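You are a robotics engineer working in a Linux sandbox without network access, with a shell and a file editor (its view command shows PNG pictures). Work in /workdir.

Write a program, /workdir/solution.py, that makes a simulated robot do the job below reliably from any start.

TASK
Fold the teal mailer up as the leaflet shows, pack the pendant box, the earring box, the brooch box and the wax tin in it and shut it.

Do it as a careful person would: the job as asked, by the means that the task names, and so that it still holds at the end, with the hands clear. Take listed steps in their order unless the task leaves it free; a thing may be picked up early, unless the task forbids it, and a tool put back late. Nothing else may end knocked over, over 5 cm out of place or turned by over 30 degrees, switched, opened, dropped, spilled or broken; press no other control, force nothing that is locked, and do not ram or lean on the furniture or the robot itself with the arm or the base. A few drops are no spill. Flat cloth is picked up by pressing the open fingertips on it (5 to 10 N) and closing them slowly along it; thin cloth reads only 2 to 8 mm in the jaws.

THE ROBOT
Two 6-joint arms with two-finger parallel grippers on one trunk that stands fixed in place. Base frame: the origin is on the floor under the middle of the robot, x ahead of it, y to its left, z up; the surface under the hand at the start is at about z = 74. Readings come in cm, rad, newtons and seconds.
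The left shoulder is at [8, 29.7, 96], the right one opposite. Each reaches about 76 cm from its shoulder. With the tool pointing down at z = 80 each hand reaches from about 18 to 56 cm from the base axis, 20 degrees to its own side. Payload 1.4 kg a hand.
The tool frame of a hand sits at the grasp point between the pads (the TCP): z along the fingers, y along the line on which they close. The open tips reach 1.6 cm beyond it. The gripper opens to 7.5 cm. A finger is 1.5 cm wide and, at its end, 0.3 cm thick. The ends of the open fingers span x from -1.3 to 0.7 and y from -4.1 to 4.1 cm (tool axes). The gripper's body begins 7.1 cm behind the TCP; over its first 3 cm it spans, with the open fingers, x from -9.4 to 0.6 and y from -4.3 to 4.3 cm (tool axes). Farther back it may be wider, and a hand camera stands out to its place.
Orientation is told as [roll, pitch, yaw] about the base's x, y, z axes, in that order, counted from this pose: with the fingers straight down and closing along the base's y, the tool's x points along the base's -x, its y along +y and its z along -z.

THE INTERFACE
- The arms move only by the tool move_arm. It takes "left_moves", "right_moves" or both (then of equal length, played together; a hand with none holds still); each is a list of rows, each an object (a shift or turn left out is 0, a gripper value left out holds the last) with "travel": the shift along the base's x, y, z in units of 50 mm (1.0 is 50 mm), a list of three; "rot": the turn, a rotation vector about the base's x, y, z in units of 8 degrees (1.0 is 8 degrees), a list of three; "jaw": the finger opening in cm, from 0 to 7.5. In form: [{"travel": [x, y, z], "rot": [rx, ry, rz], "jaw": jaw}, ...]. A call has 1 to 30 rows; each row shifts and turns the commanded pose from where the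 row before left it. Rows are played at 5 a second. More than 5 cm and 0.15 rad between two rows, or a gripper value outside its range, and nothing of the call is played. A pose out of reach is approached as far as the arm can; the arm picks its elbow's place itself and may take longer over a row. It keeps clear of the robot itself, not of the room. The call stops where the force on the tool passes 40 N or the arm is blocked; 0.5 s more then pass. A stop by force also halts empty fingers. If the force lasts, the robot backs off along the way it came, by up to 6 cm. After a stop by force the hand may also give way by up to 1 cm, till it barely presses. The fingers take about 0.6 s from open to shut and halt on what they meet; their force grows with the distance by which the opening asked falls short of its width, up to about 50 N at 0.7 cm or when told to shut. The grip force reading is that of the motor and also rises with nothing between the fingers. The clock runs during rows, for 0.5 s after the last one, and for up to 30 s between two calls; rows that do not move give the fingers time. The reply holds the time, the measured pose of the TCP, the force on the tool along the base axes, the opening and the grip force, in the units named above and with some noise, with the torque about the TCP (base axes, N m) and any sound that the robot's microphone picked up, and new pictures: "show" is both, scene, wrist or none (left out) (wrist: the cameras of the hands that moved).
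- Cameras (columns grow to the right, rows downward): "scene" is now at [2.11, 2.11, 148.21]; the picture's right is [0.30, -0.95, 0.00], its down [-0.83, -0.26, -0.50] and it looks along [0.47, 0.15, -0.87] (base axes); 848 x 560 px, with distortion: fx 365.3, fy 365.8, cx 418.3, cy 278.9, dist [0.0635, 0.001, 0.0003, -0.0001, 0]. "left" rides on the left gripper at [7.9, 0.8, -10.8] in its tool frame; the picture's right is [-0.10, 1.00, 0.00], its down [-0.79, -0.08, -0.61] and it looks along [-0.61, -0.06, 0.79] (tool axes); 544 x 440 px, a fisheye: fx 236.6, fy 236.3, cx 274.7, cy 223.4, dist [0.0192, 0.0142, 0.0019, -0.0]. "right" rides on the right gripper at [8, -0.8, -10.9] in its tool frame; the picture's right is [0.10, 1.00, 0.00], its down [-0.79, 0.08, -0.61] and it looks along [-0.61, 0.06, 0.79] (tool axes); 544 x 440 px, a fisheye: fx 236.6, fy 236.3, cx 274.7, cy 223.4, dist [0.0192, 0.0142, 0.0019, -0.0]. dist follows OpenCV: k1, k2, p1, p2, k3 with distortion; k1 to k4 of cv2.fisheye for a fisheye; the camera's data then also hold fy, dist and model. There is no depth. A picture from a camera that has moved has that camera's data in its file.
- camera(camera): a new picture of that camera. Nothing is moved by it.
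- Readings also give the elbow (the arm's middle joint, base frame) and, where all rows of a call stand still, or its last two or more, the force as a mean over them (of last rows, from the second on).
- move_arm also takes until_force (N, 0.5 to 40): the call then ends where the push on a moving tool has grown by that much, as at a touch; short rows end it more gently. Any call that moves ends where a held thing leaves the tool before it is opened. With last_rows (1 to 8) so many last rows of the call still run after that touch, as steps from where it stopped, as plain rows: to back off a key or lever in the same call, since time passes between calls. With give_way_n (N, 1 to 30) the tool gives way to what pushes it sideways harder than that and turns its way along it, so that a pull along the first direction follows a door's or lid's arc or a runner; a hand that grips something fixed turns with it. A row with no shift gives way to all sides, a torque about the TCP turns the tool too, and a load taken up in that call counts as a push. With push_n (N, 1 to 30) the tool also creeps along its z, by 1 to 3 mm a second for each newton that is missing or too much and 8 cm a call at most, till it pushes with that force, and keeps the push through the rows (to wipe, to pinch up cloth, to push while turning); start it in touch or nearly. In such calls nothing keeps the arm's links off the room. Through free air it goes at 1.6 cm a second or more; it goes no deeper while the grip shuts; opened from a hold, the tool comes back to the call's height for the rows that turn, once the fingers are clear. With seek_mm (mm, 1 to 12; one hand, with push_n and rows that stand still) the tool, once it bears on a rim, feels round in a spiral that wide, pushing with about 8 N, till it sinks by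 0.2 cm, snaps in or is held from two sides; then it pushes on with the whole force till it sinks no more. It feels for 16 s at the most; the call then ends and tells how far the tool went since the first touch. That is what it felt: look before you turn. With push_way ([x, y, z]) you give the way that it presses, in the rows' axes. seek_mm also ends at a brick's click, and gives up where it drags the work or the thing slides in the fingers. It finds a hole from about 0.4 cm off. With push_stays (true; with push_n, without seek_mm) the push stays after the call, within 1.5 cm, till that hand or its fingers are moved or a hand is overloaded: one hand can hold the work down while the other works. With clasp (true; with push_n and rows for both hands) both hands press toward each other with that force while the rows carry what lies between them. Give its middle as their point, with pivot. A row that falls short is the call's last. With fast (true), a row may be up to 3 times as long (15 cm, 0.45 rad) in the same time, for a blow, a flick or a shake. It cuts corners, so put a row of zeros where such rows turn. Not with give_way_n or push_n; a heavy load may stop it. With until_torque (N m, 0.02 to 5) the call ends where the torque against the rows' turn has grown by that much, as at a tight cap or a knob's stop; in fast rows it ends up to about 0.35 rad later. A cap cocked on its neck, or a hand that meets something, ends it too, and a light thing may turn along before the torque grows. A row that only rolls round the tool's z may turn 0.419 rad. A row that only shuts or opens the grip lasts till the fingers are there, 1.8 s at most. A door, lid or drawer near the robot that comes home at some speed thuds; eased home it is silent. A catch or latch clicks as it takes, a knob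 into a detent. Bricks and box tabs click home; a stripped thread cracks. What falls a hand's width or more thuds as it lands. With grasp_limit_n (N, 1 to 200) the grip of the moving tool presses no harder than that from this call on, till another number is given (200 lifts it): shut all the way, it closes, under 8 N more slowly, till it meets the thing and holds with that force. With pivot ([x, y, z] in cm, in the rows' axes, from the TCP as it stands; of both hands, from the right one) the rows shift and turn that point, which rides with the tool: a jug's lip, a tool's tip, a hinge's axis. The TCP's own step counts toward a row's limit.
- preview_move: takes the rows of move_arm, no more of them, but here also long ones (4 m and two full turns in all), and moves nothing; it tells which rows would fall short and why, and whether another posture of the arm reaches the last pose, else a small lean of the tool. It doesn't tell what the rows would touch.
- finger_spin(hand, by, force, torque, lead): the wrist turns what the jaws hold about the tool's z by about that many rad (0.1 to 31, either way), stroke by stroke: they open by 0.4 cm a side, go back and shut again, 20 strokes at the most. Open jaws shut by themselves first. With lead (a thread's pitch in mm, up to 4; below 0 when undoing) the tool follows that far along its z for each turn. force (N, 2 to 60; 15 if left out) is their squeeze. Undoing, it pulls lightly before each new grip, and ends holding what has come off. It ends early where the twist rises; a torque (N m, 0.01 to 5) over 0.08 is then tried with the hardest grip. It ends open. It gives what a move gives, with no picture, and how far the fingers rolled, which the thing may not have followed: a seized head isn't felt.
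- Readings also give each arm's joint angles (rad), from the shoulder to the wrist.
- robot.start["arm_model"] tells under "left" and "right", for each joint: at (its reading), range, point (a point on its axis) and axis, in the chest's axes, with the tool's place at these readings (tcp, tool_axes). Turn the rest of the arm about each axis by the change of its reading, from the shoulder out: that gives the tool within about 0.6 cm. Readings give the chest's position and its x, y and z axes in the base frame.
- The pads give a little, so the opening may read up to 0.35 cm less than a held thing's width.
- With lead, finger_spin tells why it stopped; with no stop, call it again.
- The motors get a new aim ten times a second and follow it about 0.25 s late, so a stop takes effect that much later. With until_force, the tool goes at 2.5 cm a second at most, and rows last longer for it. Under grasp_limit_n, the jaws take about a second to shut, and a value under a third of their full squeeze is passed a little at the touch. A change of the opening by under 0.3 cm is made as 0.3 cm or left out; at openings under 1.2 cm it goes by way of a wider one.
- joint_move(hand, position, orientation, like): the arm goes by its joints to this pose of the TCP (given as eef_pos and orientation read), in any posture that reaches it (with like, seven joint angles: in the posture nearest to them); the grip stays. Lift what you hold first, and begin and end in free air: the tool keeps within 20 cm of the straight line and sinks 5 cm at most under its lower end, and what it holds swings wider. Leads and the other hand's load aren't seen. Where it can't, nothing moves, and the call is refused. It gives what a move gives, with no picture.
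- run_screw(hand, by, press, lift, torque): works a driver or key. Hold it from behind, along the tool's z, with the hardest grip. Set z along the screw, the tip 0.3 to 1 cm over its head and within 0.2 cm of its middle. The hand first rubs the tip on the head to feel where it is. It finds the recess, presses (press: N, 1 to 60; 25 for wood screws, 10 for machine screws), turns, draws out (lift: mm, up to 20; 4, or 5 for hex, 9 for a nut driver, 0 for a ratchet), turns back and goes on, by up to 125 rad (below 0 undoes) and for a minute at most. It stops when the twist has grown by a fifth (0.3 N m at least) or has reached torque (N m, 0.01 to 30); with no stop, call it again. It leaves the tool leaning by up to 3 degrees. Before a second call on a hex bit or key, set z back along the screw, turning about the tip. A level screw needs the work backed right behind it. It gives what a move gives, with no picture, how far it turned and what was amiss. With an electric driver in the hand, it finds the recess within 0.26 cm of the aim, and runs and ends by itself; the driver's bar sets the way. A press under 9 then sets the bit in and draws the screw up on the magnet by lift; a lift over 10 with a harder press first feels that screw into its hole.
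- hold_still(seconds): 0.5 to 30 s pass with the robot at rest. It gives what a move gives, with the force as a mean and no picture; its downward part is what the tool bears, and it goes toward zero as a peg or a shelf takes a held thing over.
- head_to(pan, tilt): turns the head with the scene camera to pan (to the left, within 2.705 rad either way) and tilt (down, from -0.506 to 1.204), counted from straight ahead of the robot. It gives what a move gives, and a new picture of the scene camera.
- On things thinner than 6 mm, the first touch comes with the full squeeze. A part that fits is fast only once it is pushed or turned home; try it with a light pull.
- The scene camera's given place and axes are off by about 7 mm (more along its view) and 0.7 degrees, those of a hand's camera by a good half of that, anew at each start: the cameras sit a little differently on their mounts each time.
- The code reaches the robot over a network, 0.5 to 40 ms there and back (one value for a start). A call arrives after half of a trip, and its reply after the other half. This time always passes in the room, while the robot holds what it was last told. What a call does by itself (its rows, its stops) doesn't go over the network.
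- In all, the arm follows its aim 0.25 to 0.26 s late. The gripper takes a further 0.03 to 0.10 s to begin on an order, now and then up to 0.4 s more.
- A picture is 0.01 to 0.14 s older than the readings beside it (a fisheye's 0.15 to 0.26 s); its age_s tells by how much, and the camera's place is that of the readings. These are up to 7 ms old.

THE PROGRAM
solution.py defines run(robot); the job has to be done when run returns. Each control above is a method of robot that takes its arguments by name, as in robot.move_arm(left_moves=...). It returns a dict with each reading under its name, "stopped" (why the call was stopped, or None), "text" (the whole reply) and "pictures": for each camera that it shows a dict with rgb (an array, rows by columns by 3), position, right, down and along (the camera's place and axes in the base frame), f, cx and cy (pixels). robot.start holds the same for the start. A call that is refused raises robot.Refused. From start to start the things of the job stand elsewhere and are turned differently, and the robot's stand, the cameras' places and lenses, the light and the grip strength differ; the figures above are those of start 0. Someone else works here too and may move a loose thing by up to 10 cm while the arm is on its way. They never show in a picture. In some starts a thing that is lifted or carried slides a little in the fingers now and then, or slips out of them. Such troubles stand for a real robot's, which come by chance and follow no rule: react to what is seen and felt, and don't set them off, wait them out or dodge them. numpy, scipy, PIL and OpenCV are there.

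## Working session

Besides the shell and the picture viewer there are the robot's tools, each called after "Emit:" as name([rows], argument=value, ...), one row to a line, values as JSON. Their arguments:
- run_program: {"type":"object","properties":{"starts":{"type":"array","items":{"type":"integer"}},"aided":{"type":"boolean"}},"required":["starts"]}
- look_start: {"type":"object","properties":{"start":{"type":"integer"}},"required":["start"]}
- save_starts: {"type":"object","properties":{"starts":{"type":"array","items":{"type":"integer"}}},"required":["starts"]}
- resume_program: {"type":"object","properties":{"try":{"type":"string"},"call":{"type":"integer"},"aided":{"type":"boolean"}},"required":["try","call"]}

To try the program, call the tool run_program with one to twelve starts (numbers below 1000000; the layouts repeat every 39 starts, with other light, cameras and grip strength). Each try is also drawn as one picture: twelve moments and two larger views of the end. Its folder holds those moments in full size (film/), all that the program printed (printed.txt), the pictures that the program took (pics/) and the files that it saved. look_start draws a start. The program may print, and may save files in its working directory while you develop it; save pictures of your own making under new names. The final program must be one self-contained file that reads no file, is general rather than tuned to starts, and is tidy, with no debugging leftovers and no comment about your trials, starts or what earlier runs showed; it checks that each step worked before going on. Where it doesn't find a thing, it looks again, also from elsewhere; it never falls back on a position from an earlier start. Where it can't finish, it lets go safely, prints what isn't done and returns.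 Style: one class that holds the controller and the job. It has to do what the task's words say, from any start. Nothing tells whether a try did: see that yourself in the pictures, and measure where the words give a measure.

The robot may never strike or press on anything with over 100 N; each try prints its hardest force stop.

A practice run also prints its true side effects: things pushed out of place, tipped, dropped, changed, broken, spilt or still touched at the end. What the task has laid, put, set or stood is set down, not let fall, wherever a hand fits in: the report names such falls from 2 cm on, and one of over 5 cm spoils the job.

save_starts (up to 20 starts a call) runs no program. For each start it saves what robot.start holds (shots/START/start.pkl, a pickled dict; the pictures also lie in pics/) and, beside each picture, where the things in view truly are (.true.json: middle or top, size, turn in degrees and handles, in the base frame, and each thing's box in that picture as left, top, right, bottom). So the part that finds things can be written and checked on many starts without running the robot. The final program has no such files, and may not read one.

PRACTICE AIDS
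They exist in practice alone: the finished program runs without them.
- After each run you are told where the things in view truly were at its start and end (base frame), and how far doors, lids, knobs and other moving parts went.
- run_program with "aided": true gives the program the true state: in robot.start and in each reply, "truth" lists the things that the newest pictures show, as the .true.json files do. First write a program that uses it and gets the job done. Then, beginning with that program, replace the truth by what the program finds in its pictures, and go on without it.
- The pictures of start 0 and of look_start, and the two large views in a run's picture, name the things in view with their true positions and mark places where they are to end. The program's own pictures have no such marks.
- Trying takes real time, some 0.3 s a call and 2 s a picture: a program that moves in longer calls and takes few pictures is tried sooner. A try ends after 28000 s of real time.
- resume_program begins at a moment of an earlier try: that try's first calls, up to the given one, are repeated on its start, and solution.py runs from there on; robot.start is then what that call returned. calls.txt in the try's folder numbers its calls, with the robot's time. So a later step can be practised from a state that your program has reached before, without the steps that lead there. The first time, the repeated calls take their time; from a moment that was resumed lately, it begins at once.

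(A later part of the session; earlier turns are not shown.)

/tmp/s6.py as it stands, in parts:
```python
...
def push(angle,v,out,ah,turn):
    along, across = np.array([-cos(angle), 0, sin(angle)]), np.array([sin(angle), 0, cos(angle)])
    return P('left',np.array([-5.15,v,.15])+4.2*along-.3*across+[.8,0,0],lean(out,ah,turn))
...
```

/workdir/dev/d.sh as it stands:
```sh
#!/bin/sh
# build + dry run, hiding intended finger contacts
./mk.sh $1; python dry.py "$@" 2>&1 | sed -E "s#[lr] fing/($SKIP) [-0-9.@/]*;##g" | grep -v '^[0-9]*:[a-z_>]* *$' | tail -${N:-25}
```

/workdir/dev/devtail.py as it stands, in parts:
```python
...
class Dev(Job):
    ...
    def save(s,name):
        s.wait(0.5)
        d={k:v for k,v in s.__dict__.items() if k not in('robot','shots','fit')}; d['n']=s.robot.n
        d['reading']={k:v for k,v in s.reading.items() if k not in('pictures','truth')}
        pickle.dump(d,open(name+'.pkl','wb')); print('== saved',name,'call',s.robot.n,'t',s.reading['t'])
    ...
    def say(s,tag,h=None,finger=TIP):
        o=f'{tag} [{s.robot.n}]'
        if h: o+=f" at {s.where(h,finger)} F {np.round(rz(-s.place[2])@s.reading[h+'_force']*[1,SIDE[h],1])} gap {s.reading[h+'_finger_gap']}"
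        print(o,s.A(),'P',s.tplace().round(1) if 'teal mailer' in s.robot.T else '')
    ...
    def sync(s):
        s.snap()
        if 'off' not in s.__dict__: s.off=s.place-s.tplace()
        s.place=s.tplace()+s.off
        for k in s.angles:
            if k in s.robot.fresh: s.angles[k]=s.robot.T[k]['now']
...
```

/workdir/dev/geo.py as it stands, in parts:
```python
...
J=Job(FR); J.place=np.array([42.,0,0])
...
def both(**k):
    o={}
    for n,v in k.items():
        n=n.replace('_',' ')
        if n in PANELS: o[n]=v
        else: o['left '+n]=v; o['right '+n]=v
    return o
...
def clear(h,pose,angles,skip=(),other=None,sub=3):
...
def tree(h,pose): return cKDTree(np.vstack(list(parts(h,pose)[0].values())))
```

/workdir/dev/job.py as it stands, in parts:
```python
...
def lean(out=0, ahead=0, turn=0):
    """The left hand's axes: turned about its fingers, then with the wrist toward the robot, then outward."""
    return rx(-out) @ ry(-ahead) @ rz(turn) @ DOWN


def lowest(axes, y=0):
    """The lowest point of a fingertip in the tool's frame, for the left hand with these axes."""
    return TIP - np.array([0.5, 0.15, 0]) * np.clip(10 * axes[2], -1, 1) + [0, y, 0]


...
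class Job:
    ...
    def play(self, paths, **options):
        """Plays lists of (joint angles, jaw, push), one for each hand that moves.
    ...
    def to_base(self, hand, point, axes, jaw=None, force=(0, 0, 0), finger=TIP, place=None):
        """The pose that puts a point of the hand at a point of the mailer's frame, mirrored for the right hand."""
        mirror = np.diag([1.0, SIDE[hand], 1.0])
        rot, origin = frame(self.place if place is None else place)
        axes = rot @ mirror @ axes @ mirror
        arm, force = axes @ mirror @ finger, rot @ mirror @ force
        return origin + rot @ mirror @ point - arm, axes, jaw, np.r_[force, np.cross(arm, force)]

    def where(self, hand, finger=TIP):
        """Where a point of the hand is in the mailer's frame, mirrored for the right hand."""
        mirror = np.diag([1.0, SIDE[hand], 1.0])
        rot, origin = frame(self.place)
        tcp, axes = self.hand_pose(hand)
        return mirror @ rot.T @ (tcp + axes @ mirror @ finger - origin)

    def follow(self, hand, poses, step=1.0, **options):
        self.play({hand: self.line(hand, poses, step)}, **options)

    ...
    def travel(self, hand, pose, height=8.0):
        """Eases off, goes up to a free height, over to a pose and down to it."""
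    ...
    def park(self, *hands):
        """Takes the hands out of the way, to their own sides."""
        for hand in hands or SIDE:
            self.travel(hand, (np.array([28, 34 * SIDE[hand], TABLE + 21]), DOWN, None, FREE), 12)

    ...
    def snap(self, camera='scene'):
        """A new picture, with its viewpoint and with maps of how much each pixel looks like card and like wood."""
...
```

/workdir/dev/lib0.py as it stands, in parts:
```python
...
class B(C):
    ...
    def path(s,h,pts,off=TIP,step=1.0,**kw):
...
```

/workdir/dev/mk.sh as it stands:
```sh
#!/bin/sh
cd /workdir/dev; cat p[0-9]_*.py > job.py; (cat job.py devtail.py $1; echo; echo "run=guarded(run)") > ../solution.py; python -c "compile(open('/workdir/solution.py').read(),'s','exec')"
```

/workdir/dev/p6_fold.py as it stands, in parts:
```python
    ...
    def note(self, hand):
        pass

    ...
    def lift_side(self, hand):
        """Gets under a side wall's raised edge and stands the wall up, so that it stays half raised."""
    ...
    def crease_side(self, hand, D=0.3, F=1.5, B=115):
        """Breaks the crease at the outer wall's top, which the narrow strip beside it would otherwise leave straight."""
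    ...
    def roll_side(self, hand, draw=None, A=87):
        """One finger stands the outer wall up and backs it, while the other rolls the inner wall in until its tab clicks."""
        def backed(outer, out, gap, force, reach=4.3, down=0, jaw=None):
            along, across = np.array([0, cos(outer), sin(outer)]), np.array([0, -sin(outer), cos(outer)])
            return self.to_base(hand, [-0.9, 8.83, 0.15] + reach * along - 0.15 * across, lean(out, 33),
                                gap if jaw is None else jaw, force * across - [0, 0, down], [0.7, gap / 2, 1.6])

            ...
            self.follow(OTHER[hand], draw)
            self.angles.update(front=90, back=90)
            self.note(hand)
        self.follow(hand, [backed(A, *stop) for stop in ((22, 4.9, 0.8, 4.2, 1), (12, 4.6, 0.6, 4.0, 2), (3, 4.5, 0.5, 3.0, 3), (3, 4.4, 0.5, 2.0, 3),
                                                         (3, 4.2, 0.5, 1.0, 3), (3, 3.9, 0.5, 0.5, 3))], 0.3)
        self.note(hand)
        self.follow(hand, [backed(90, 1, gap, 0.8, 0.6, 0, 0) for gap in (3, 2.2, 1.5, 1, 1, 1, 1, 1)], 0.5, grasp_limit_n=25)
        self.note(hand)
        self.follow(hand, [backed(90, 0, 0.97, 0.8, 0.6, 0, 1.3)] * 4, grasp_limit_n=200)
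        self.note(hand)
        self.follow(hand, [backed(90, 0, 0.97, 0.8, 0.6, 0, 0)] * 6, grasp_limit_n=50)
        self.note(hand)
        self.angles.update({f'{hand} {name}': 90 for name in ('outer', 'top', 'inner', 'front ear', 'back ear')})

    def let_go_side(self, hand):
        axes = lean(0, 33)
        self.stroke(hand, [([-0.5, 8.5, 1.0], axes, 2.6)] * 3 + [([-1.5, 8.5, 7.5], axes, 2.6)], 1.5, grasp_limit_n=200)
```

Emit:
resume_program(try="053_start33", call=222, aided=true)

```text
start 33: the program ran to its end; ended at 473 s after 20 calls; force stops 0; side effects: mailer left side is still touched; mailer left inner is still touched; mailer right back ear is still touched; picture: runs/054_start33/film.png
truly, at the start (base frame, cm): teal mailer middle [42.1, 2.7, 74.1], turned -84.0 degrees; pendant box middle [45.8, 27.1, 74.9], turned -30.0 degrees; teal mailer inside top [42.5, 2.7, 74.3], turned -84.0 degrees; earring box middle [59.0, -16.9, 74.9], turned -66.0 degrees; brooch box middle [55.1, -24.2, 74.9], turned 57.0 degrees; wax tin middle [47.3, 19.7, 74.8], turned -55.0 degrees; teal mailer right front ear middle [35.5, -8.7, 74.1], turned to -0.0 degrees (shut 90.0, open 0.0); teal mailer right outer wall middle [43.2, -8.8, 74.1], turned to -0.0 degrees (shut 90.0, open 0.0); teal mailer front wall middle [34.4, 1.9, 74.1], turned to 0.0 degrees (shut 90.0, open 0.0); teal mailer right wall top middle [43.5, -11.7, 74.1], turned to -0.0 degrees (shut 90.0, open 0.0); teal mailer right inner wall middle [43.8, -14.6, 74.1], turned to -0.0 degrees (shut 90.0, open 0.0); teal mailer right back ear middle [50.8, -7.2, 74.1], turned to 0.0 degrees (shut 90.0, open 0.0); teal mailer left front ear middle [33.5, 12.6, 74.1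], turned to -0.0 degrees (shut 90.0, open 0.0); teal mailer back wall middle [49.9, 3.4, 74.1], turned to -0.0 degrees (shut 90.0, open 0.0); teal mailer left outer wall middle [41.0, 14.1, 74.1], turned to -0.0 degrees (shut 90.0, open 0.0); teal mailer right lid wing middle [58.5, -5.4, 74.1], turned to 0.0 degrees (shut 90.0, open 0.0)
truly, at the end (base frame, cm): teal mailer middle [42.1, 0.3, 74.1], turned -95.0 degrees; pendant box middle [45.8, 27.1, 74.9], turned -30.0 degrees; teal mailer inside top [42.5, 0.3, 74.3], turned -95.0 degrees; earring box middle [59.0, -16.9, 74.9], turned -66.0 degrees; brooch box middle [55.1, -24.2, 74.9], turned 57.0 degrees; wax tin middle [49.9, 19.2, 74.8], turned -62.0 degrees; teal mailer left outer wall middle [42.8, 9.1, 76.8], turned to 90.0 degrees (shut 90.0, open 0.0); teal mailer left inner wall middle [42.8, 8.5, 77.1], turned to 110.3 degrees (shut 90.0, open 0.0); teal mailer left front ear middle [39.7, 9.0, 76.8], turned to 89.5 degrees (shut 90.0, open 0.0); teal mailer left wall top middle [42.8, 8.8, 79.6], turned to 69.7 degrees (shut 90.0, open 0.0); teal mailer right back ear middle [44.3, -8.8, 76.6], turned to 80.7 degrees (shut 90.0, open 0.0); teal mailer left back ear middle [45.6, 8.5, 76.6], turned to 89.5 degrees (shut 90.0, open 0.0); teal mailer right front ear middle [38.3, -8.5, 76.8], turned to 76.3 degrees (shut 90.0, open 0.0); teal mailer right outer wall middle [41.2, -11.2, 74.2], turned to 1.0 degrees (shut 90.0, open 0.0); teal mailer right lid wing middle [46.3, -9.7, 84.5], turned to 0.2 degrees (shut 90.0, open 0.0); teal mailer right wall top middle [41.0, -14.2, 74.3], turned to 0.9 degrees (shut 90.0, open 0.0)
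truly, parts that move: teal mailer right front ear turns from 90 (shut) to 0 (open) degrees: -0 at the start, -0 to 77.7 on the way, 76.3 at the end; teal mailer right outer wall turns from 90 (shut) to 0 (open) degrees: -0 at the start, -0 to 1.2 on the way, 1 at the end; teal mailer front wall turns from 90 (shut) to 0 (open) degrees: 0 at the start, 0 to 87.8 on the way, 87.8 at the end; teal mailer right wall top turns from 90 (shut) to 0 (open) degrees: -0 at the start, -0 to 1 on the way, 0.9 at the end; teal mailer right inner wall turns from 90 (shut) to 0 (open) degrees: -0 at the start, -0 to 8.6 on the way, 8.6 at the end; teal mailer right back ear turns from 90 (shut) to 0 (open) degrees: 0 at the start, 0 to 80.7 on the way, 80.7 at the end; teal mailer left front ear turns from 90 (shut) to 0 (open) degrees: -0 at the start, -0 to 89.7 on the way, 89.5 at the end; teal mailer back wall turns from 90 (shut) to 0 (open) degrees: -0 at the start, -0 to 76.7 on the way, 76.7 at the end
start [-0.64  8.41  1.05] g 0.84 48.7 [('front', 87.8), ('left back ear', 89.5), ('left front ear', 89.5), ('left inner', 110.8), ('left outer', 90.0), ('left top', 69.4)]
light [-0.7   8.41  1.03] g 0.91 7.3 [('left back ear', 89.5), ('left front ear', 89.5), ('left inner', 110.6), ('left outer', 90.0), ('left top', 69.4)]
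down [-0.81  8.46  0.77] g 0.92 6.0 [('left back ear', 89.5), ('left front ear', 89.5), ('left inner', 110.4), ('left outer', 90.0), ('left top', 69.6)]
drawn [-0.69  8.41  0.93] g 0.92 5.6 [('left back ear', 89.5), ('left front ear', 89.5), ('left inner', 110.4), ('left outer', 90.0), ('left top', 69.6)]
down [-0.76  8.43  0.74] g 0.92 5.7 [('left back ear', 89.5), ('left front ear', 89.5), ('left inner', 110.3), ('left outer', 90.0), ('left top', 69.7)]
```

```bash
cd /workdir; ls runs/054_start33/pics | tail -32 | grep png; python - <<'E'
import cv2,glob,numpy as np
l=sorted(glob.glob('runs/054_start33/pics/*left.png'))[-1]; r=sorted(glob.glob('runs/054_start33/pics/*right.png'))[-1]
a=cv2.imread(l);b=cv2.imread(r)
f=lambda x:np.clip(255*(x/255.)**0.7,0,255).astype(np.uint8)
top=np.hstack([f(a),f(b)])
za=cv2.resize(f(a)[90:260,190:400],(544,440),interpolation=cv2.INTER_CUBIC); zb=cv2.resize(f(b)[120:290,170:380],(544,440),interpolation=cv2.INTER_CUBIC)
cv2.imwrite('/tmp/m.png',np.vstack([top,np.hstack([za,zb])]))
E
```

```text
272_scene.png
273_left.png
274_right.png
276_scene.png
277_left.png
278_right.png
280_scene.png
281_left.png
282_right.png
285_scene.png
286_left.png
287_right.png
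289_scene.png
290_left.png
291_right.png
```

View /tmp/m.png

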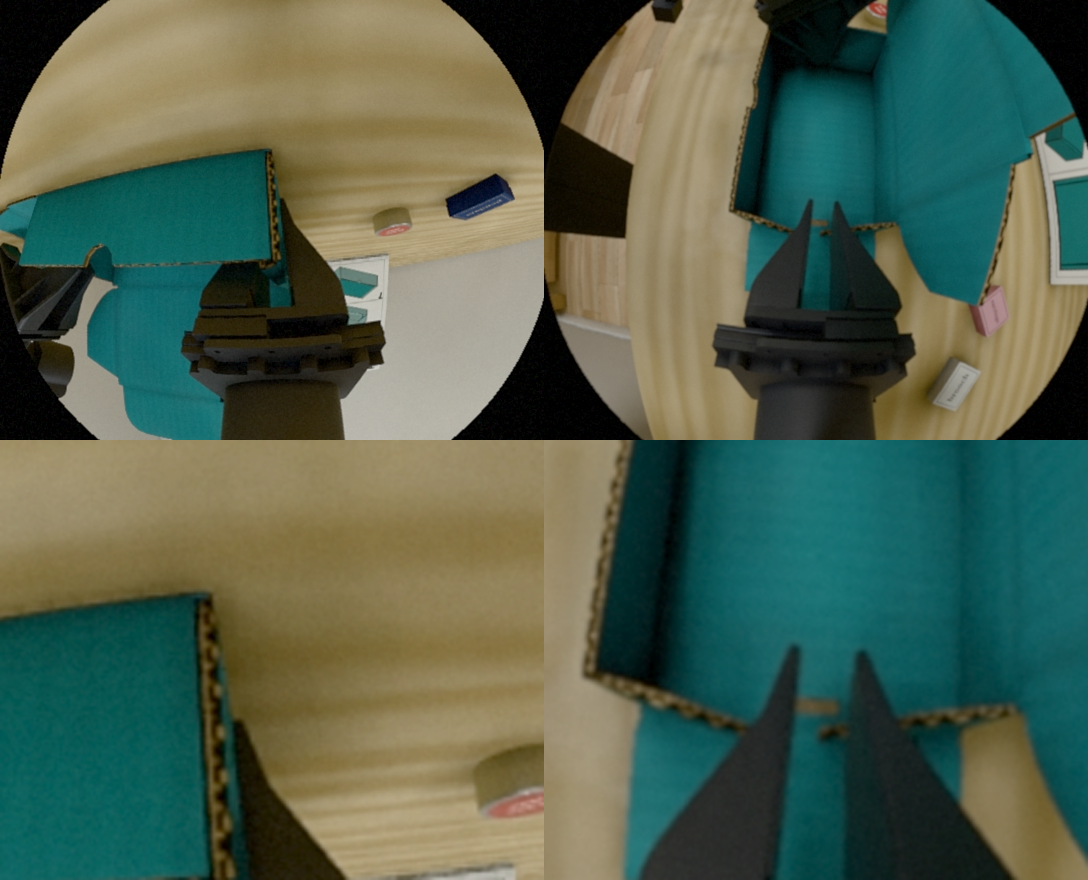

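```bash
cd /workdir/dev; cat > /tmp/s.py <<'E'
import sys; sys.path.insert(0,'/workdir/dev')
from geo import *
from itertools import product
J.place=np.array([42.1,0.3,-5.])
A=both(front=89,back=88,lid=0,front_ear=80,back_ear=80); A.update({'left outer':90,'left top':70,'left inner':110,'left front ear':90,'left back ear':90,'left wing':9})
for ul,al in((-0.9,33),(-1.6,33),(-2.6,22)):
    Lp=J.to_base('left',[ul,8.98,0.8],lean(0,al),0.97,finger=np.array([.7,.48,1.6])); T=tree('left',Lp)
    print('L',ul,al,clear('left',Lp,A,skip=('left inner','left outer','left top','left front ear','left back ear')))
    res=[]
    for u,out,ah,turn in product((2.6,3.8),(45,58,68),(5,15,25),(-90,-45,0,45,90)):
        R=lean(out,ah,turn); p=J.to_base('right',[u,-8.4,5.85],R,0,finger=lowest(R))
        c=clear('right',p,A,skip=('left inner','left outer','left top','left front ear','left back ear'),other=T,sub=4); res.append((c,u,out,ah,turn))
    for r in sorted(res,reverse=True)[:4]: print(r)
E
python /tmp/s.py
```

```text
L -0.9 33 (0.9, 'F/front')
((-0.6, 'B/lid'), 3.8, 68, 25, 0)
((-0.6, 'B/lid'), 3.8, 68, 15, 45)
((-0.6, 'B/lid'), 3.8, 68, 15, 0)
((-0.6, 'B/lid'), 3.8, 68, 15, -45)
L -1.6 33 (0.4, 'F/front')
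((-0.6, 'B/tuck'), 2.6, 68, 5, -45)
((-0.6, 'B/lid'), 3.8, 68, 25, 0)
((-0.6, 'B/lid'), 3.8, 68, 15, 45)
((-0.6, 'B/lid'), 3.8, 68, 15, 0)
L -2.6 22 (0.5, 'F/front')
((-0.6, 'B/lid'), 3.8, 68, 25, 0)
((-0.6, 'B/lid'), 3.8, 68, 15, 45)
((-0.6, 'B/lid'), 3.8, 68, 15, 0)
((-0.6, 'B/lid'), 3.8, 68, 5, 45)
```

```bash
cd /workdir/dev; cat > /tmp/s.py <<'E'
import sys; sys.path.insert(0,'/workdir/dev')
from geo import *
from itertools import product
J.place=np.array([42.1,0.3,-5.])
A=both(front=89,back=88,lid=0,front_ear=80,back_ear=80); A.update({'left outer':90,'left top':70,'left inner':110,'left front ear':90,'left back ear':90,'left wing':9})
SK=('left inner','left outer','left top','left front ear','left back ear')
for ul,al in((-0.9,33),(0.3,33),(-0.9,20)):
    Lp=J.to_base('left',[ul,8.98,0.8],lean(0,al),0.97,finger=np.array([.7,.48,1.6])); T=tree('left',Lp)
    print('L',ul,al,clear('left',Lp,A,skip=SK))
    res=[]
    for u,out,ah,turn in list(product((-4.5,),(50,62,72),(0,15,30),(-90,-45,0,45,90)))+list(product((3.5,),(55,70),(30,42),(-90,-45,0,45,90))):
        R=lean(out,ah,turn); p=J.to_base('right',[u,-8.4,5.85],R,0,finger=lowest(R))
        c=clear('right',p,A,skip=SK,other=T,sub=4); res.append((c,u,out,ah,turn))
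    for r in sorted(res,reverse=True)[:4]: print(r)
E
python /tmp/s.py
```

```text
L -0.9 33 (0.9, 'F/front')
((-0.7, 'LR'), 3.5, 70, 30, 0)
((-1.3, 'LR'), 3.5, 70, 42, 0)
((-1.3, 'LR'), 3.5, 70, 30, -45)
((-1.4, 'LR'), 3.5, 70, 30, -90)
L 0.3 33 (-0.1, 'F/left wing')
((-1.3, 'LR'), 3.5, 70, 30, 0)
((-1.4, 'LR'), 3.5, 70, 42, 0)
((-1.4, 'LR'), 3.5, 70, 42, -90)
((-1.4, 'LR'), 3.5, 70, 30, -45)
L -0.9 20 (-0.6, 'B/left wing')
((-0.7, 'LR'), -4.5, 72, 30, -90)
((-0.8, 'LR'), -4.5, 62, 30, -90)
((-0.8, 'LR'), -4.5, 50, 30, 45)
((-1.1, 'LR'), -4.5, 62, 15, 45)
```

```bash
cd /workdir/dev; cat > e1.py <<'E'
def run(robot):
    j=Dev(robot,'053_start33/squeezed'); L,R='left','right'; j.verbose=True
    def tell(tag):
        o={}
        if not globals().get('DRY'): o.update({k:j.robot.T[k]['now'] for k in j.robot.fresh if k in('left outer','left top','left inner')})
        print(tag,j.where(L).round(2),'g',j.reading['left_finger_gap'],j.reading['left_gripper_force'],sorted(o.items()))
    for c in('scene','left','right'): j.snap(c)
    def at(v,out,gap,z=1.1,down=0):
        return j.to_base(L, [-0.9, v, z], lean(out, 33), gap, [0, 0, -down], [0.7, -gap / 2, 1.6])
    tell('start')
    j.follow(L,[at(7.65,0,1.4)]*4,grasp_limit_n=200); tell('open')
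    for k in np.arange(0,1.01,0.125):
        j.follow(L,[at(7.65+.6*k,-6*k,1.4)]*2); tell(f'k {k:.2f}')
    for k in np.arange(.875,-.01,-0.125):
        j.follow(L,[at(7.65+.6*k,-6*k,1.4)]*2); tell(f'k {k:.2f}')
E
SKIP="(left|right) (inner|outer|top)|right (front|back) ear" ./d.sh e1.py
```

```text
11:   l fing/left wing 0.3@;   
13:   l fing/left wing 0.3@;    l fing/left front ear 0.1@;
15:   l fing/left front ear 0.2@;    l fing/left wing 0.3@;
dry ok
```

Emit:
resume_program(try="053_start33", call=222, aided=true)

```text
start 33: the program ran to its end; ended at 481 s after 21 calls; force stops 0; side effects: mailer left side is still touched; mailer right front ear is still touched; mailer right back ear is still touched; picture: runs/055_start33/film.png
truly, at the start (base frame, cm): teal mailer middle [42.1, 2.7, 74.1], turned -84.0 degrees; pendant box middle [45.8, 27.1, 74.9], turned -30.0 degrees; teal mailer inside top [42.5, 2.7, 74.3], turned -84.0 degrees; earring box middle [59.0, -16.9, 74.9], turned -66.0 degrees; brooch box middle [55.1, -24.2, 74.9], turned 57.0 degrees; wax tin middle [47.3, 19.7, 74.8], turned -55.0 degrees; teal mailer right front ear middle [35.5, -8.7, 74.1], turned to -0.0 degrees (shut 90.0, open 0.0); teal mailer right outer wall middle [43.2, -8.8, 74.1], turned to -0.0 degrees (shut 90.0, open 0.0); teal mailer front wall middle [34.4, 1.9, 74.1], turned to 0.0 degrees (shut 90.0, open 0.0); teal mailer right wall top middle [43.5, -11.7, 74.1], turned to -0.0 degrees (shut 90.0, open 0.0); teal mailer right inner wall middle [43.8, -14.6, 74.1], turned to -0.0 degrees (shut 90.0, open 0.0); teal mailer right back ear middle [50.8, -7.2, 74.1], turned to 0.0 degrees (shut 90.0, open 0.0); teal mailer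 left front ear middle [33.5, 12.6, 74.1], turned to -0.0 degrees (shut 90.0, open 0.0); teal mailer back wall middle [49.9, 3.4, 74.1], turned to -0.0 degrees (shut 90.0, open 0.0); teal mailer left outer wall middle [41.0, 14.1, 74.1], turned to -0.0 degrees (shut 90.0, open 0.0); teal mailer right lid wing middle [58.5, -5.4, 74.1], turned to 0.0 degrees (shut 90.0, open 0.0)
truly, at the end (base frame, cm): teal mailer middle [42.1, 0.3, 74.2], turned -95.0 degrees; pendant box middle [45.8, 27.1, 74.9], turned -30.0 degrees; teal mailer inside top [42.5, 0.3, 74.3], turned -95.0 degrees; earring box middle [59.0, -16.9, 74.9], turned -66.0 degrees; brooch box middle [55.1, -24.2, 74.9], turned 57.0 degrees; wax tin middle [49.9, 19.2, 74.8], turned -62.0 degrees; teal mailer left inner wall middle [42.8, 8.3, 77.1], turned to 105.8 degrees (shut 90.0, open 0.0); teal mailer left outer wall middle [42.8, 9.1, 76.8], turned to 89.6 degrees (shut 90.0, open 0.0); teal mailer left front ear middle [39.8, 9.0, 76.8], turned to 89.4 degrees (shut 90.0, open 0.0); teal mailer left wall top middle [42.8, 8.8, 79.6], turned to 70.2 degrees (shut 90.0, open 0.0); teal mailer right back ear middle [44.3, -8.8, 76.6], turned to 78.7 degrees (shut 90.0, open 0.0); teal mailer right front ear middle [38.3, -8.4, 76.7], turned to 76.0 degrees (shut 90.0, open 0.0); teal mailer right outer wall middle [41.2, -11.1, 74.2], turned to 1.0 degrees (shut 90.0, open 0.0); teal mailer right lid wing middle [46.3, -9.7, 84.5], turned to 0.2 degrees (shut 90.0, open 0.0); teal mailer right wall top middle [40.9, -14.1, 74.3], turned to 0.9 degrees (shut 90.0, open 0.0); teal mailer front wall middle [36.9, 0.7, 76.8], turned to 87.9 degrees (shut 90.0, open 0.0)
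truly, parts that move: teal mailer right front ear turns from 90 (shut) to 0 (open) degrees: -0 at the start, -0 to 76.3 on the way, 76 at the end; teal mailer right outer wall turns from 90 (shut) to 0 (open) degrees: -0 at the start, -0 to 1.3 on the way, 1 at the end; teal mailer front wall turns from 90 (shut) to 0 (open) degrees: 0 at the start, 0 to 87.9 on the way, 87.9 at the end; teal mailer right wall top turns from 90 (shut) to 0 (open) degrees: -0 at the start, -0 to 0.9 on the way, 0.9 at the end; teal mailer right inner wall turns from 90 (shut) to 0 (open) degrees: -0 at the start, -0 to -0 on the way, -0 at the end; teal mailer right back ear turns from 90 (shut) to 0 (open) degrees: 0 at the start, 0 to 78.9 on the way, 78.7 at the end; teal mailer left front ear turns from 90 (shut) to 0 (open) degrees: -0 at the start, -0 to 89.5 on the way, 89.4 at the end; teal mailer back wall turns from 90 (shut) to 0 (open) degrees: -0 at the start, -0 to -0 on the way, -0 at the end
start [-0.64  8.41  1.05] g 0.84 48.7 [('left inner', 110.8), ('left outer', 90.0), ('left top', 69.4)]
open [-0.68  8.34  1.25] g 1.36 0.0 [('left inner', 106.4), ('left outer', 89.6), ('left top', 70.0)]
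k 0.00 [-0.67  8.34  1.26] g 1.36 0.1 [('left inner', 106.3), ('left outer', 89.6), ('left top', 70.0)]
k 0.12 [-0.69  8.3   1.3 ] g 1.36 0.6 [('left inner', 106.2), ('left outer', 89.6), ('left top', 70.0)]
k 0.25 [-0.68  8.32  1.37] g 1.36 0.3 [('left inner', 106.1), ('left outer', 89.6), ('left top', 70.0)]
k 0.38 [-0.7   8.37  1.38] g 1.36 1.0 [('left inner', 106.0), ('left outer', 89.6), ('left top', 70.0)]
k 0.50 [-0.69  8.37  1.4 ] g 1.38 0.9 [('left inner', 105.1), ('left outer', 89.6), ('left top', 70.6)]
k 0.62 [-0.69  8.42  1.41] g 1.39 1.7 [('left inner', 105.1), ('left outer', 89.6), ('left top', 70.6)]
k 0.75 [-0.69  8.4   1.43] g 1.4 2.2 [('left inner', 105.1), ('left outer', 89.6), ('left top', 70.6)]
k 0.88 [-0.69  8.47  1.44] g 1.39 1.9 [('left inner', 106.0), ('left outer', 89.7), ('left top', 70.5)]
k 1.00 [-0.64  8.56  1.46] g 1.39 2.4 [('left inner', 106.8), ('left outer', 89.7), ('left top', 70.5)]
k 0.88 [-0.63  8.6   1.42] g 1.39 2.0 [('left inner', 106.9), ('left outer', 89.7), ('left top', 70.5)]
k 0.75 [-0.57  8.65  1.4 ] g 1.38 1.8 [('left inner', 106.9), ('left outer', 89.7), ('left top', 70.5)]
k 0.62 [-0.56  8.61  1.36] g 1.38 0.6 [('left inner', 106.9), ('left outer', 89.7), ('left top', 70.5)]
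k 0.50 [-0.59  8.56  1.36] g 1.38 0.5 [('left inner', 106.3), ('left outer', 89.7), ('left top', 70.5)]
k 0.38 [-0.61  8.53  1.33] g 1.38 0.7 [('left inner', 105.7), ('left outer', 89.6), ('left top', 70.6)]
k 0.25 [-0.6   8.49  1.32] g 1.36 0.3 [('left inner', 105.8), ('left outer', 89.6), ('left top', 70.4)]
k 0.12 [-0.6   8.47  1.33] g 1.36 0.1 [('left inner', 105.8), ('left outer', 89.6), ('left top', 70.3)]
k 0.00 [-0.59  8.41  1.29] g 1.36 0.2 [('left inner', 105.8), ('left outer', 89.6), ('left top', 70.2)]
```

```bash
cd /workdir/dev; cat > e1.py <<'E'
def run(robot):
    j=Dev(robot,'053_start33/squeezed'); L,R='left','right'; j.verbose=True
    def tell(tag):
        o={}
        if not globals().get('DRY'): o.update({k:j.robot.T[k]['now'] for k in j.robot.fresh if k in('left outer','left top','left inner')})
        print(tag,j.where(L).round(2),'g',j.reading['left_finger_gap'],j.reading['left_gripper_force'],j.reading['left_force'],sorted(o.items()))
    for c in('scene','left','right'): j.snap(c)
    def at(gap,z=1.1,down=0,out=0,side=0):
        return j.to_base(L, [-0.9, 8.5, z], lean(out, 33), gap, [0, side, -down], [0.7, 0, 1.6])
    j.follow(L,[at(1.5,1.2)]*4,grasp_limit_n=200); tell('open')
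    for lim in(2,3,4,5,7):
        j.follow(L,[at(0,1.2)]*2,grasp_limit_n=lim); tell(f'lim {lim}')
    j.follow(L,[at(1.5,1.2)]*3+[at(1.5,2)]*3,grasp_limit_n=200); tell('open')
    j.follow(L,[at(0,2)]*5,grasp_limit_n=16); tell('16')
    for d in(6,12,17,21):
        j.follow(L,[at(0,2,d)]*2); tell(f'down {d}')
E
SKIP="(left|right) (inner|outer|top)|right (front|back) ear" ./d.sh e1.py
```

```text
10:   l fing/left wing 0.2@;   
12: l fing/left front ear -0.1@; l fing/left back ear 0.1@;     
13:   l fing/left wing 0.2@;   
14: l fing/left front ear -0.1@; l fing/left back ear 0.2@;     
16: l fing/left front ear -0.1@; l fing/left back ear 0.2@;     
dry ok
```

Emit:
resume_program(try="053_start33", call=222, aided=true)

```text
start 33: the program ran to its end; ended at 479 s after 15 calls; force stops 0; side effects: mailer left side is still touched; mailer left inner is still touched; mailer right front ear is still touched; mailer right back ear is still touched; picture: runs/056_start33/film.png
truly, at the start (base frame, cm): teal mailer middle [42.1, 2.7, 74.1], turned -84.0 degrees; pendant box middle [45.8, 27.1, 74.9], turned -30.0 degrees; teal mailer inside top [42.5, 2.7, 74.3], turned -84.0 degrees; earring box middle [59.0, -16.9, 74.9], turned -66.0 degrees; brooch box middle [55.1, -24.2, 74.9], turned 57.0 degrees; wax tin middle [47.3, 19.7, 74.8], turned -55.0 degrees; teal mailer right front ear middle [35.5, -8.7, 74.1], turned to -0.0 degrees (shut 90.0, open 0.0); teal mailer right outer wall middle [43.2, -8.8, 74.1], turned to -0.0 degrees (shut 90.0, open 0.0); teal mailer front wall middle [34.4, 1.9, 74.1], turned to 0.0 degrees (shut 90.0, open 0.0); teal mailer right wall top middle [43.5, -11.7, 74.1], turned to -0.0 degrees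 (shut 90.0, open 0.0); teal mailer right inner wall middle [43.8, -14.6, 74.1], turned to -0.0 degrees (shut 90.0, open 0.0); teal mailer right back ear middle [50.8, -7.2, 74.1], turned to 0.0 degrees (shut 90.0, open 0.0); teal mailer left front ear middle [33.5, 12.6, 74.1], turned to -0.0 degrees (shut 90.0, open 0.0); teal mailer back wall middle [49.9, 3.4, 74.1], turned to -0.0 degrees (shut 90.0, open 0.0); teal mailer left outer wall middle [41.0, 14.1, 74.1], turned to -0.0 degrees (shut 90.0, open 0.0); teal mailer right lid wing middle [58.5, -5.4, 74.1], turned to 0.0 degrees (shut 90.0, open 0.0)
truly, at the end (base frame, cm): teal mailer middle [41.9, 0.4, 74.1], turned -93.0 degrees; pendant box middle [45.8, 27.1, 74.9], turned -30.0 degrees; teal mailer inside top [42.3, 0.3, 74.3], turned -93.0 degrees; earring box middle [59.0, -16.9, 74.9], turned -66.0 degrees; brooch box middle [55.1, -24.2, 74.9], turned 57.0 degrees; wax tin middle [49.9, 19.2, 74.8], turned -62.0 degrees; teal mailer left inner wall middle [42.3, 8.6, 77.1], turned to 109.7 degrees (shut 90.0, open 0.0); teal mailer left outer wall middle [42.4, 9.2, 76.8], turned to 90.0 degrees (shut 90.0, open 0.0); teal mailer left front ear middle [39.4, 9.0, 76.7], turned to 89.5 degrees (shut 90.0, open 0.0); teal mailer left wall top middle [42.4, 8.9, 79.6], turned to 70.4 degrees (shut 90.0, open 0.0); teal mailer left back ear middle [45.2, 8.7, 76.6], turned to 89.5 degrees (shut 90.0, open 0.0); teal mailer right back ear middle [44.3, -8.7, 76.6], turned to 77.8 degrees (shut 90.0, open 0.0); teal mailer right front ear middle [38.3, -8.5, 76.7], turned to 76.1 degrees (shut 90.0, open 0.0); teal mailer right outer wall middle [41.2, -11.1, 74.2], turned to 1.0 degrees (shut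 90.0, open 0.0); teal mailer right lid wing middle [46.3, -9.5, 84.5], turned to 0.2 degrees (shut 90.0, open 0.0); teal mailer right wall top middle [41.0, -14.1, 74.3], turned to 0.9 degrees (shut 90.0, open 0.0)
truly, parts that move: teal mailer right front ear turns from 90 (shut) to 0 (open) degrees: -0 at the start, -0 to 76.8 on the way, 76.1 at the end; teal mailer right outer wall turns from 90 (shut) to 0 (open) degrees: -0 at the start, -0 to 2.3 on the way, 1 at the end; teal mailer front wall turns from 90 (shut) to 0 (open) degrees: 0 at the start, 0 to 0 on the way, 0 at the end; teal mailer right wall top turns from 90 (shut) to 0 (open) degrees: -0 at the start, -0 to 0.9 on the way, 0.9 at the end; teal mailer right inner wall turns from 90 (shut) to 0 (open) degrees: -0 at the start, -0 to -0 on the way, -0 at the end; teal mailer right back ear turns from 90 (shut) to 0 (open) degrees: 0 at the start, 0 to 79.3 on the way, 77.8 at the end; teal mailer left front ear turns from 90 (shut) to 0 (open) degrees: -0 at the start, -0 to 89.5 on the way, 89.5 at the end; teal mailer back wall turns from 90 (shut) to 0 (open) degrees: -0 at the start, -0 to -0 on the way, -0 at the end
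open [-0.62  8.37  1.49] g 1.48 0.1 [-1.0, 0.4, 0.1] [('left inner', 106.2), ('left outer', 89.6), ('left top', 70.3)]
lim 2 [-0.64  8.41  1.47] g 1.11 1.6 [-1.2, 1.5, 0.1] [('left inner', 107.2), ('left outer', 89.7), ('left top', 70.5)]
lim 3 [-0.64  8.5   1.45] g 0.85 39.6 [0.3, 0.3, -0.3] [('left inner', 111.1), ('left outer', 90.0), ('left top', 69.0)]
lim 4 [-0.64  8.5   1.45] g 0.85 39.2 [0.5, 0.0, -0.5] [('left inner', 111.1), ('left outer', 90.0), ('left top', 69.0)]
lim 5 [-0.64  8.5   1.45] g 0.85 38.7 [0.6, -0.2, -0.1] [('left inner', 111.1), ('left outer', 90.0), ('left top', 69.0)]
lim 7 [-0.63  8.5   1.45] g 0.85 38.5 [1.0, -0.2, -0.9] [('left inner', 111.1), ('left outer', 90.0), ('left top', 69.0)]
open [-0.61  8.27  2.06] g 1.47 0.9 [0.7, -1.1, -2.4] [('left inner', 102.0), ('left outer', 89.3), ('left top', 70.8)]
16 [-0.68  8.47  2.08] g 0.88 28.8 [0.8, 0.4, 0.1] [('left inner', 110.2), ('left outer', 90.0), ('left top', 69.8)]
down 6 [-0.93  8.62  1.8 ] g 0.87 29.3 [-0.5, -0.3, 0.1] [('left inner', 109.9), ('left outer', 90.0), ('left top', 70.2)]
down 12 [-1.3   8.56  1.43] g 0.87 28.9 [3.6, 0.3, 5.9] [('left inner', 109.7), ('left outer', 90.0), ('left top', 70.4)]
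down 17 [-1.45  8.67  1.28] g 0.87 29.5 [2.4, -0.8, 15.6] [('left inner', 109.7), ('left outer', 90.0), ('left top', 70.4)]
down 21 [-1.64  8.83  1.12] g 0.87 28.9 [2.3, -0.5, 16.2] [('left inner', 109.7), ('left outer', 90.0), ('left top', 70.4)]
```

```bash
cd /workdir; python - <<'E'
import cv2,glob,numpy as np
f=lambda x:np.clip(255*(x/160.)**0.7,0,255).astype(np.uint8)
ims=[cv2.resize(f(cv2.imread(p))[0:110,200:360],(640,440),interpolation=cv2.INTER_CUBIC) for p in(sorted(glob.glob('runs/054_start33/pics/*right.png'))[0],sorted(glob.glob('runs/054_start33/pics/*right.png'))[-1])]
cv2.imwrite('/tmp/m.png',np.hstack(ims))
E
cat runs/054_start33/calls.txt | tail -3 | cut -c1-300
```

```text
240 472.6 s camera
241 472.6 s camera
242 472.7 s camera
```

View /tmp/m.png

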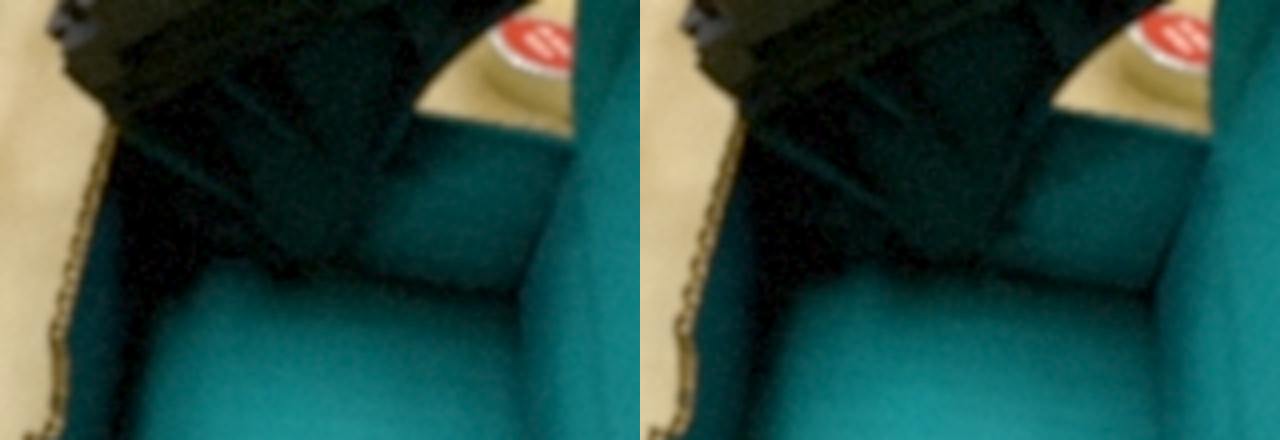

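```bash
cd /workdir/dev; cat > e1.py <<'E'
def run(robot):
    j=Dev(robot,'053_start33/squeezed'); L,R='left','right'; j.verbose=True
    def tell(tag):
        o={}
        if not globals().get('DRY'): o.update({k:j.robot.T[k]['now'] for k in j.robot.fresh if k in('left outer','left top','left inner')})
        print(tag,j.where(L,np.array([.7,0,1.6])).round(2),'g',j.reading['left_finger_gap'],j.reading['left_gripper_force'],j.reading['left_force'],sorted(o.items()))
    for c in('scene','left','right'): j.snap(c)
    def at(gap,z=1.1,down=0,out=0,side=0):
        return j.to_base(L, [-0.9, 8.5, z], lean(out, 33), gap, [0, side, -down], [0.7, 0, 1.6])
    j.follow(L,[at(1.4,1.0)]*3,grasp_limit_n=200); tell('open')
    pressing=lambda push,gap: j.to_base(R, [0, 9.2, 3.7 + 0.3 * gap], lean(45, 0, 90), gap, [0, 0, -push], [-1.3, 0, 0.5])
    j.follow(R,[pressing(13,2.6)]*3); tell('eased')
    j.follow(L,[at(1.4,4.2)]*2,0.6); tell('up')
    j.follow(L,[at(0,4.2)]*6,grasp_limit_n=12); tell('12')
    for d in(4,8,12,16):
        j.follow(L,[at(0,4.2-d/40,d)]*2); tell(f'down {d}')
    for o in(-6,-12):
        j.follow(L,[at(0,3.8,16,o)]*2); tell(f'tilt {o}')
    for o in(0,10,20):
        j.follow(L,[at(0,3.8,16,o)]*2); tell(f'tilt {o}')
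E
SKIP="(left|right) (inner|outer|top)|right (front|back) ear" ./d.sh e1.py
```

```text
10:   l fing/left wing 0.2@;   
12: ROW right -1.0@;   l fing/left wing 0.2@;   
13:   l fing/left wing 0.2@;   
14: l fing/left front ear 0.0@;     
16: l fing/left front ear -0.1@;     
18: l fing/left front ear -0.1@;     
20: l fing/left front ear -0.1@;     
dry ok
```

Emit:
resume_program(try="053_start33", call=222, aided=true)

```text
start 33: the program ran to its end; ended at 483 s after 16 calls; force stops 0; side effects: mailer left side is still touched; mailer left inner is still touched; mailer right front ear is still touched; mailer right back ear is still touched; picture: runs/057_start33/film.png
truly, at the start (base frame, cm): teal mailer middle [42.1, 2.7, 74.1], turned -84.0 degrees; pendant box middle [45.8, 27.1, 74.9], turned -30.0 degrees; teal mailer inside top [42.5, 2.7, 74.3], turned -84.0 degrees; earring box middle [59.0, -16.9, 74.9], turned -66.0 degrees; brooch box middle [55.1, -24.2, 74.9], turned 57.0 degrees; wax tin middle [47.3, 19.7, 74.8], turned -55.0 degrees; teal mailer right front ear middle [35.5, -8.7, 74.1], turned to -0.0 degrees (shut 90.0, open 0.0); teal mailer right outer wall middle [43.2, -8.8, 74.1], turned to -0.0 degrees (shut 90.0, open 0.0); teal mailer front wall middle [34.4, 1.9, 74.1], turned to 0.0 degrees (shut 90.0, open 0.0); teal mailer right wall top middle [43.5, -11.7, 74.1], turned to -0.0 degrees (shut 90.0, open 0.0); teal mailer right inner wall middle [43.8, -14.6, 74.1], turned to -0.0 degrees (shut 90.0, open 0.0); teal mailer right back ear middle [50.8, -7.2, 74.1], turned to 0.0 degrees (shut 90.0, open 0.0); teal mailer left front ear middle [33.5, 12.6, 74.1], turned to -0.0 degrees (shut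 90.0, open 0.0); teal mailer back wall middle [49.9, 3.4, 74.1], turned to -0.0 degrees (shut 90.0, open 0.0); teal mailer left outer wall middle [41.0, 14.1, 74.1], turned to -0.0 degrees (shut 90.0, open 0.0); teal mailer right lid wing middle [58.5, -5.4, 74.1], turned to 0.0 degrees (shut 90.0, open 0.0)
truly, at the end (base frame, cm): teal mailer middle [41.7, 0.9, 74.1], turned -93.0 degrees; pendant box middle [45.8, 27.1, 74.9], turned -30.0 degrees; teal mailer inside top [42.1, 0.9, 74.3], turned -93.0 degrees; earring box middle [59.0, -16.9, 74.9], turned -66.0 degrees; brooch box middle [55.1, -24.2, 74.9], turned 57.0 degrees; wax tin middle [49.9, 19.2, 74.8], turned -62.0 degrees; teal mailer left front ear middle [39.1, 9.6, 76.8], turned to 89.4 degrees (shut 90.0, open 0.0); teal mailer left wall top middle [42.2, 9.4, 79.5], turned to 87.3 degrees (shut 90.0, open 0.0); teal mailer left inner wall middle [42.2, 9.0, 76.9], turned to 91.9 degrees (shut 90.0, open 0.0); teal mailer left outer wall middle [42.2, 9.7, 76.8], turned to 89.4 degrees (shut 90.0, open 0.0); teal mailer right back ear middle [44.2, -8.4, 76.6], turned to 72.0 degrees (shut 90.0, open 0.0); teal mailer right front ear middle [38.0, -8.1, 76.8], turned to 71.0 degrees (shut 90.0, open 0.0); teal mailer left back ear middle [45.1, 9.2, 76.6], turned to 89.4 degrees (shut 90.0, open 0.0); teal mailer right outer wall middle [41.1, -10.6, 74.2], turned to 0.8 degrees (shut 90.0, open 0.0); teal mailer right lid wing middle [46.4, -9.0, 84.5], turned to 0.2 degrees (shut 90.0, open 0.0); teal mailer right wall top middle [40.9, -13.6, 74.2], turned to 0.9 degrees (shut 90.0, open 0.0)
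truly, parts that move: teal mailer right front ear turns from 90 (shut) to 0 (open) degrees: -0 at the start, -0 to 76.8 on the way, 71 at the end; teal mailer right outer wall turns from 90 (shut) to 0 (open) degrees: -0 at the start, -0 to 1.2 on the way, 0.8 at the end; teal mailer front wall turns from 90 (shut) to 0 (open) degrees: 0 at the start, 0 to 0 on the way, 0 at the end; teal mailer right wall top turns from 90 (shut) to 0 (open) degrees: -0 at the start, -0 to 0.9 on the way, 0.9 at the end; teal mailer right inner wall turns from 90 (shut) to 0 (open) degrees: -0 at the start, -0 to -0 on the way, -0 at the end; teal mailer right back ear turns from 90 (shut) to 0 (open) degrees: 0 at the start, 0 to 79.4 on the way, 72 at the end; teal mailer left front ear turns from 90 (shut) to 0 (open) degrees: -0 at the start, -0 to 90 on the way, 89.4 at the end; teal mailer back wall turns from 90 (shut) to 0 (open) degrees: -0 at the start, -0 to -0 on the way, -0 at the end
open [-1.02  8.34  1.01] g 1.39 0.2 [1.0, -1.0, -0.6] [('left inner', 107.6), ('left outer', 89.7), ('left top', 70.0)]
eased [-1.05  8.35  0.99] g 1.39 0.2 [0.0, 0.3, 0.4] [('left inner', 107.5), ('left outer', 89.7), ('left top', 70.0)]
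up [-1.06  8.36  4.12] g 1.38 0.2 [0.0, -0.7, -0.1] [('left inner', 107.2), ('left outer', 89.7), ('left top', 70.0)]
12 [-1.08  8.53  4.16] g 0.89 14.7 [0.9, -0.1, 0.5] [('left inner', 111.7), ('left outer', 90.3), ('left top', 68.3)]
down 4 [-1.2   8.52  4.  ] g 0.89 13.9 [0.1, 0.7, 4.4] [('left inner', 111.4), ('left outer', 90.1), ('left top', 68.5)]
down 8 [-1.28  8.59  3.89] g 0.89 14.3 [-1.2, 1.3, 13.5] [('left inner', 111.0), ('left outer', 90.1), ('left top', 69.0)]
  [232] heard: click [-2.0, 0.3, 16.5] [-0.1, -2.4, 11.5]
down 12 [-1.33  8.6   3.56] g 0.93 11.8 [-2.0, 0.3, 16.5] [('left inner', 99.1), ('left outer', 90.4), ('left top', 81.3)]
down 16 [-1.49  8.7   3.13] g 0.96 12.3 [0.1, 1.0, 16.2] [('left inner', 94.6), ('left outer', 90.3), ('left top', 85.9)]
tilt -6 [-1.52  8.68  3.08] g 1.04 12.9 [-1.1, 2.4, 16.1] [('left inner', 94.5), ('left outer', 90.5), ('left top', 86.0)]
tilt -12 [-1.46  8.73  3.07] g 1.24 16.6 [0.3, 2.5, 15.6] [('left inner', 93.0), ('left outer', 90.5), ('left top', 87.5)]
tilt 0 [-2.14  8.69  2.44] g 0.93 11.5 [1.4, -0.8, 5.4] [('left inner', 92.4), ('left outer', 89.6), ('left top', 88.1)]
tilt 10 [-2.25  8.97  2.36] g 1.2 13.1 [3.3, -3.5, 7.2] [('left inner', 91.8), ('left outer', 89.4), ('left top', 87.5)]
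tilt 20 [-2.41  9.08  2.26] g 1.68 13.5 [2.1, -5.5, 5.0] [('left inner', 91.9), ('left outer', 89.4), ('left top', 87.3)]
```

```bash
cd /workdir/dev
python - <<'E'
s=open('p6_fold.py').read()
a=s.index("        self.follow(hand, [backed(90, 0, 0.97, 0.8, 0.6, 0, 1.3)]")
s=s[:a]+'''        self.angles.update({f'{hand} {name}': 90 for name in ('outer', 'top', 'inner', 'front ear', 'back ear')})

    def astride(self, hand, height, jaw, down=0):
        """The pose with the jaws on both faces of a side wall."""
        return self.to_base(hand, [-0.9, 8.5, height], lean(0, 33), jaw, [0, 0, -down], [0.7, 0, 1.6])

    def seat_tab(self, hand):
        """The tab still rides on the floor: grips the wall under its ridge and presses it down. Tells whether it clicked."""
        for grip in (12, 16, 20):
            self.follow(hand, [self.astride(hand, height, 1.4) for height in (1, 1, 1, 4.2, 4.2)], 0.6, grasp_limit_n=200)
            self.follow(hand, [self.astride(hand, 4.2, 0)] * 6, grasp_limit_n=grip)
            self.follow(hand, [self.astride(hand, 4.2 - k * 0.4, 0, k * (grip + 4)) for k in (0.25, 0.5, 0.75, 1, 1, 1)])
            self.note(hand)
            if 'click' in self.reading['text']:
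                return True
        return False

    def hold_side(self, hand):
        """Holds the mailer by a finished side wall."""
        self.travel(hand, self.astride(hand, 2.2, 3.5), 8)
        self.follow(hand, [self.astride(hand, 2.2, 0)] * 6 + [self.astride(hand, 2.2, 0, 6)], grasp_limit_n=30)

    def let_go_side(self, hand):
        height = self.where(hand)[2]
        self.follow(hand, [self.astride(hand, z, 3) for z in (height, height, height, 7.5)], 1.5, grasp_limit_n=200)
'''
open('p6_fold.py','w').write(s)
E
cat > e1.py <<'E'
def run(robot):
    j=Dev(robot,'053_start33/squeezed'); L,R='left','right'; j.looky=j.verbose=True
    j.seat_tab(L); print(list(j.reading)); j.let_go_side(L)
    j.park(R,L); j.sync(); j.say('left'); j.save(L)
    if j.angles['left outer']<80: return
    j.hold_side(L)
    j.lift_side(R); j.note(R); j.crease_side(R,0.45); j.roll_side(R); j.seat_tab(R); j.let_go_side(R); j.let_go_side(L)
    j.park(); j.sync(); j.say('right'); j.save(R)
E
SKIP="(left|right) (inner|outer|top)|right (front|back) ear" ./d.sh e1.py
```

```text
3:seat_tab   l fing/left wing 0.2@;    l fing/left front ear -0.1@;
4:park ROW right -1.0@;  
6:hold_side l fing/left wing 0.2@; l fing/left front ear -0.1@; l fing/left back ear 0.3@;   
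7:lift_side l fing/left front ear -0.1@; l fing/left back ear 0.3@;    
7:crease_side l fing/left front ear -0.1@; l fing/left back ear 0.3@;       LR wrist/wrist 1.4@;
7:roll_side l fing/left front ear -0.1@; l fing/left back ear 0.3@;        
7:seat_tab l fing/left front ear -0.1@; l fing/left back ear 0.3@;       
7:let_go_side l fing/left front ear -0.1@; l fing/left back ear 0.3@;    l fing/left wing 0.3@;
dry ok
```

```bash
cd /workdir/dev; python - <<'E'
s=open('p6_fold.py').read()
s=s.replace("def astride(self, hand, height, jaw, down=0):","def astride(self, hand, height, jaw, down=0, ahead=33):").replace("[-0.9, 8.5, height], lean(0, 33)","[-0.9, 8.5, height], lean(0, ahead)")
s=s.replace("""        self.travel(hand, self.astride(hand, 2.2, 3.5), 8)
        self.follow(hand, [self.astride(hand, 2.2, 0)] * 6 + [self.astride(hand, 2.2, 0, 6)], grasp_limit_n=30)
""","""        self.travel(hand, self.astride(hand, 2.5, 3.5, 0, 45), 8)
        self.follow(hand, [self.astride(hand, 2.5, 0, down, 45) for down in (0, 0, 0, 0, 0, 0, 6)], grasp_limit_n=30)
""")
a=s.index("    def let_go_side")
s=s[:a]+'''    def let_go(self, hand, jaw=3.0):
        """Opens the jaws where they are, and eases off."""
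        self.play({hand: [(self.joints[hand], jaw, k * self.push[hand]) for k in (1, 0.7, 0.3, 0)]}, grasp_limit_n=200)
'''
open('p6_fold.py','w').write(s)
E
sed -i 's/let_go_side/let_go/g' e1.py
SKIP="(left|right) (inner|outer|top)|(left|right) (front|back) ear" ./d.sh e1.py
```

```text
3:seat_tab   l fing/left wing 0.2@;    
4:park ROW right -1.0@;  
dry ok
```

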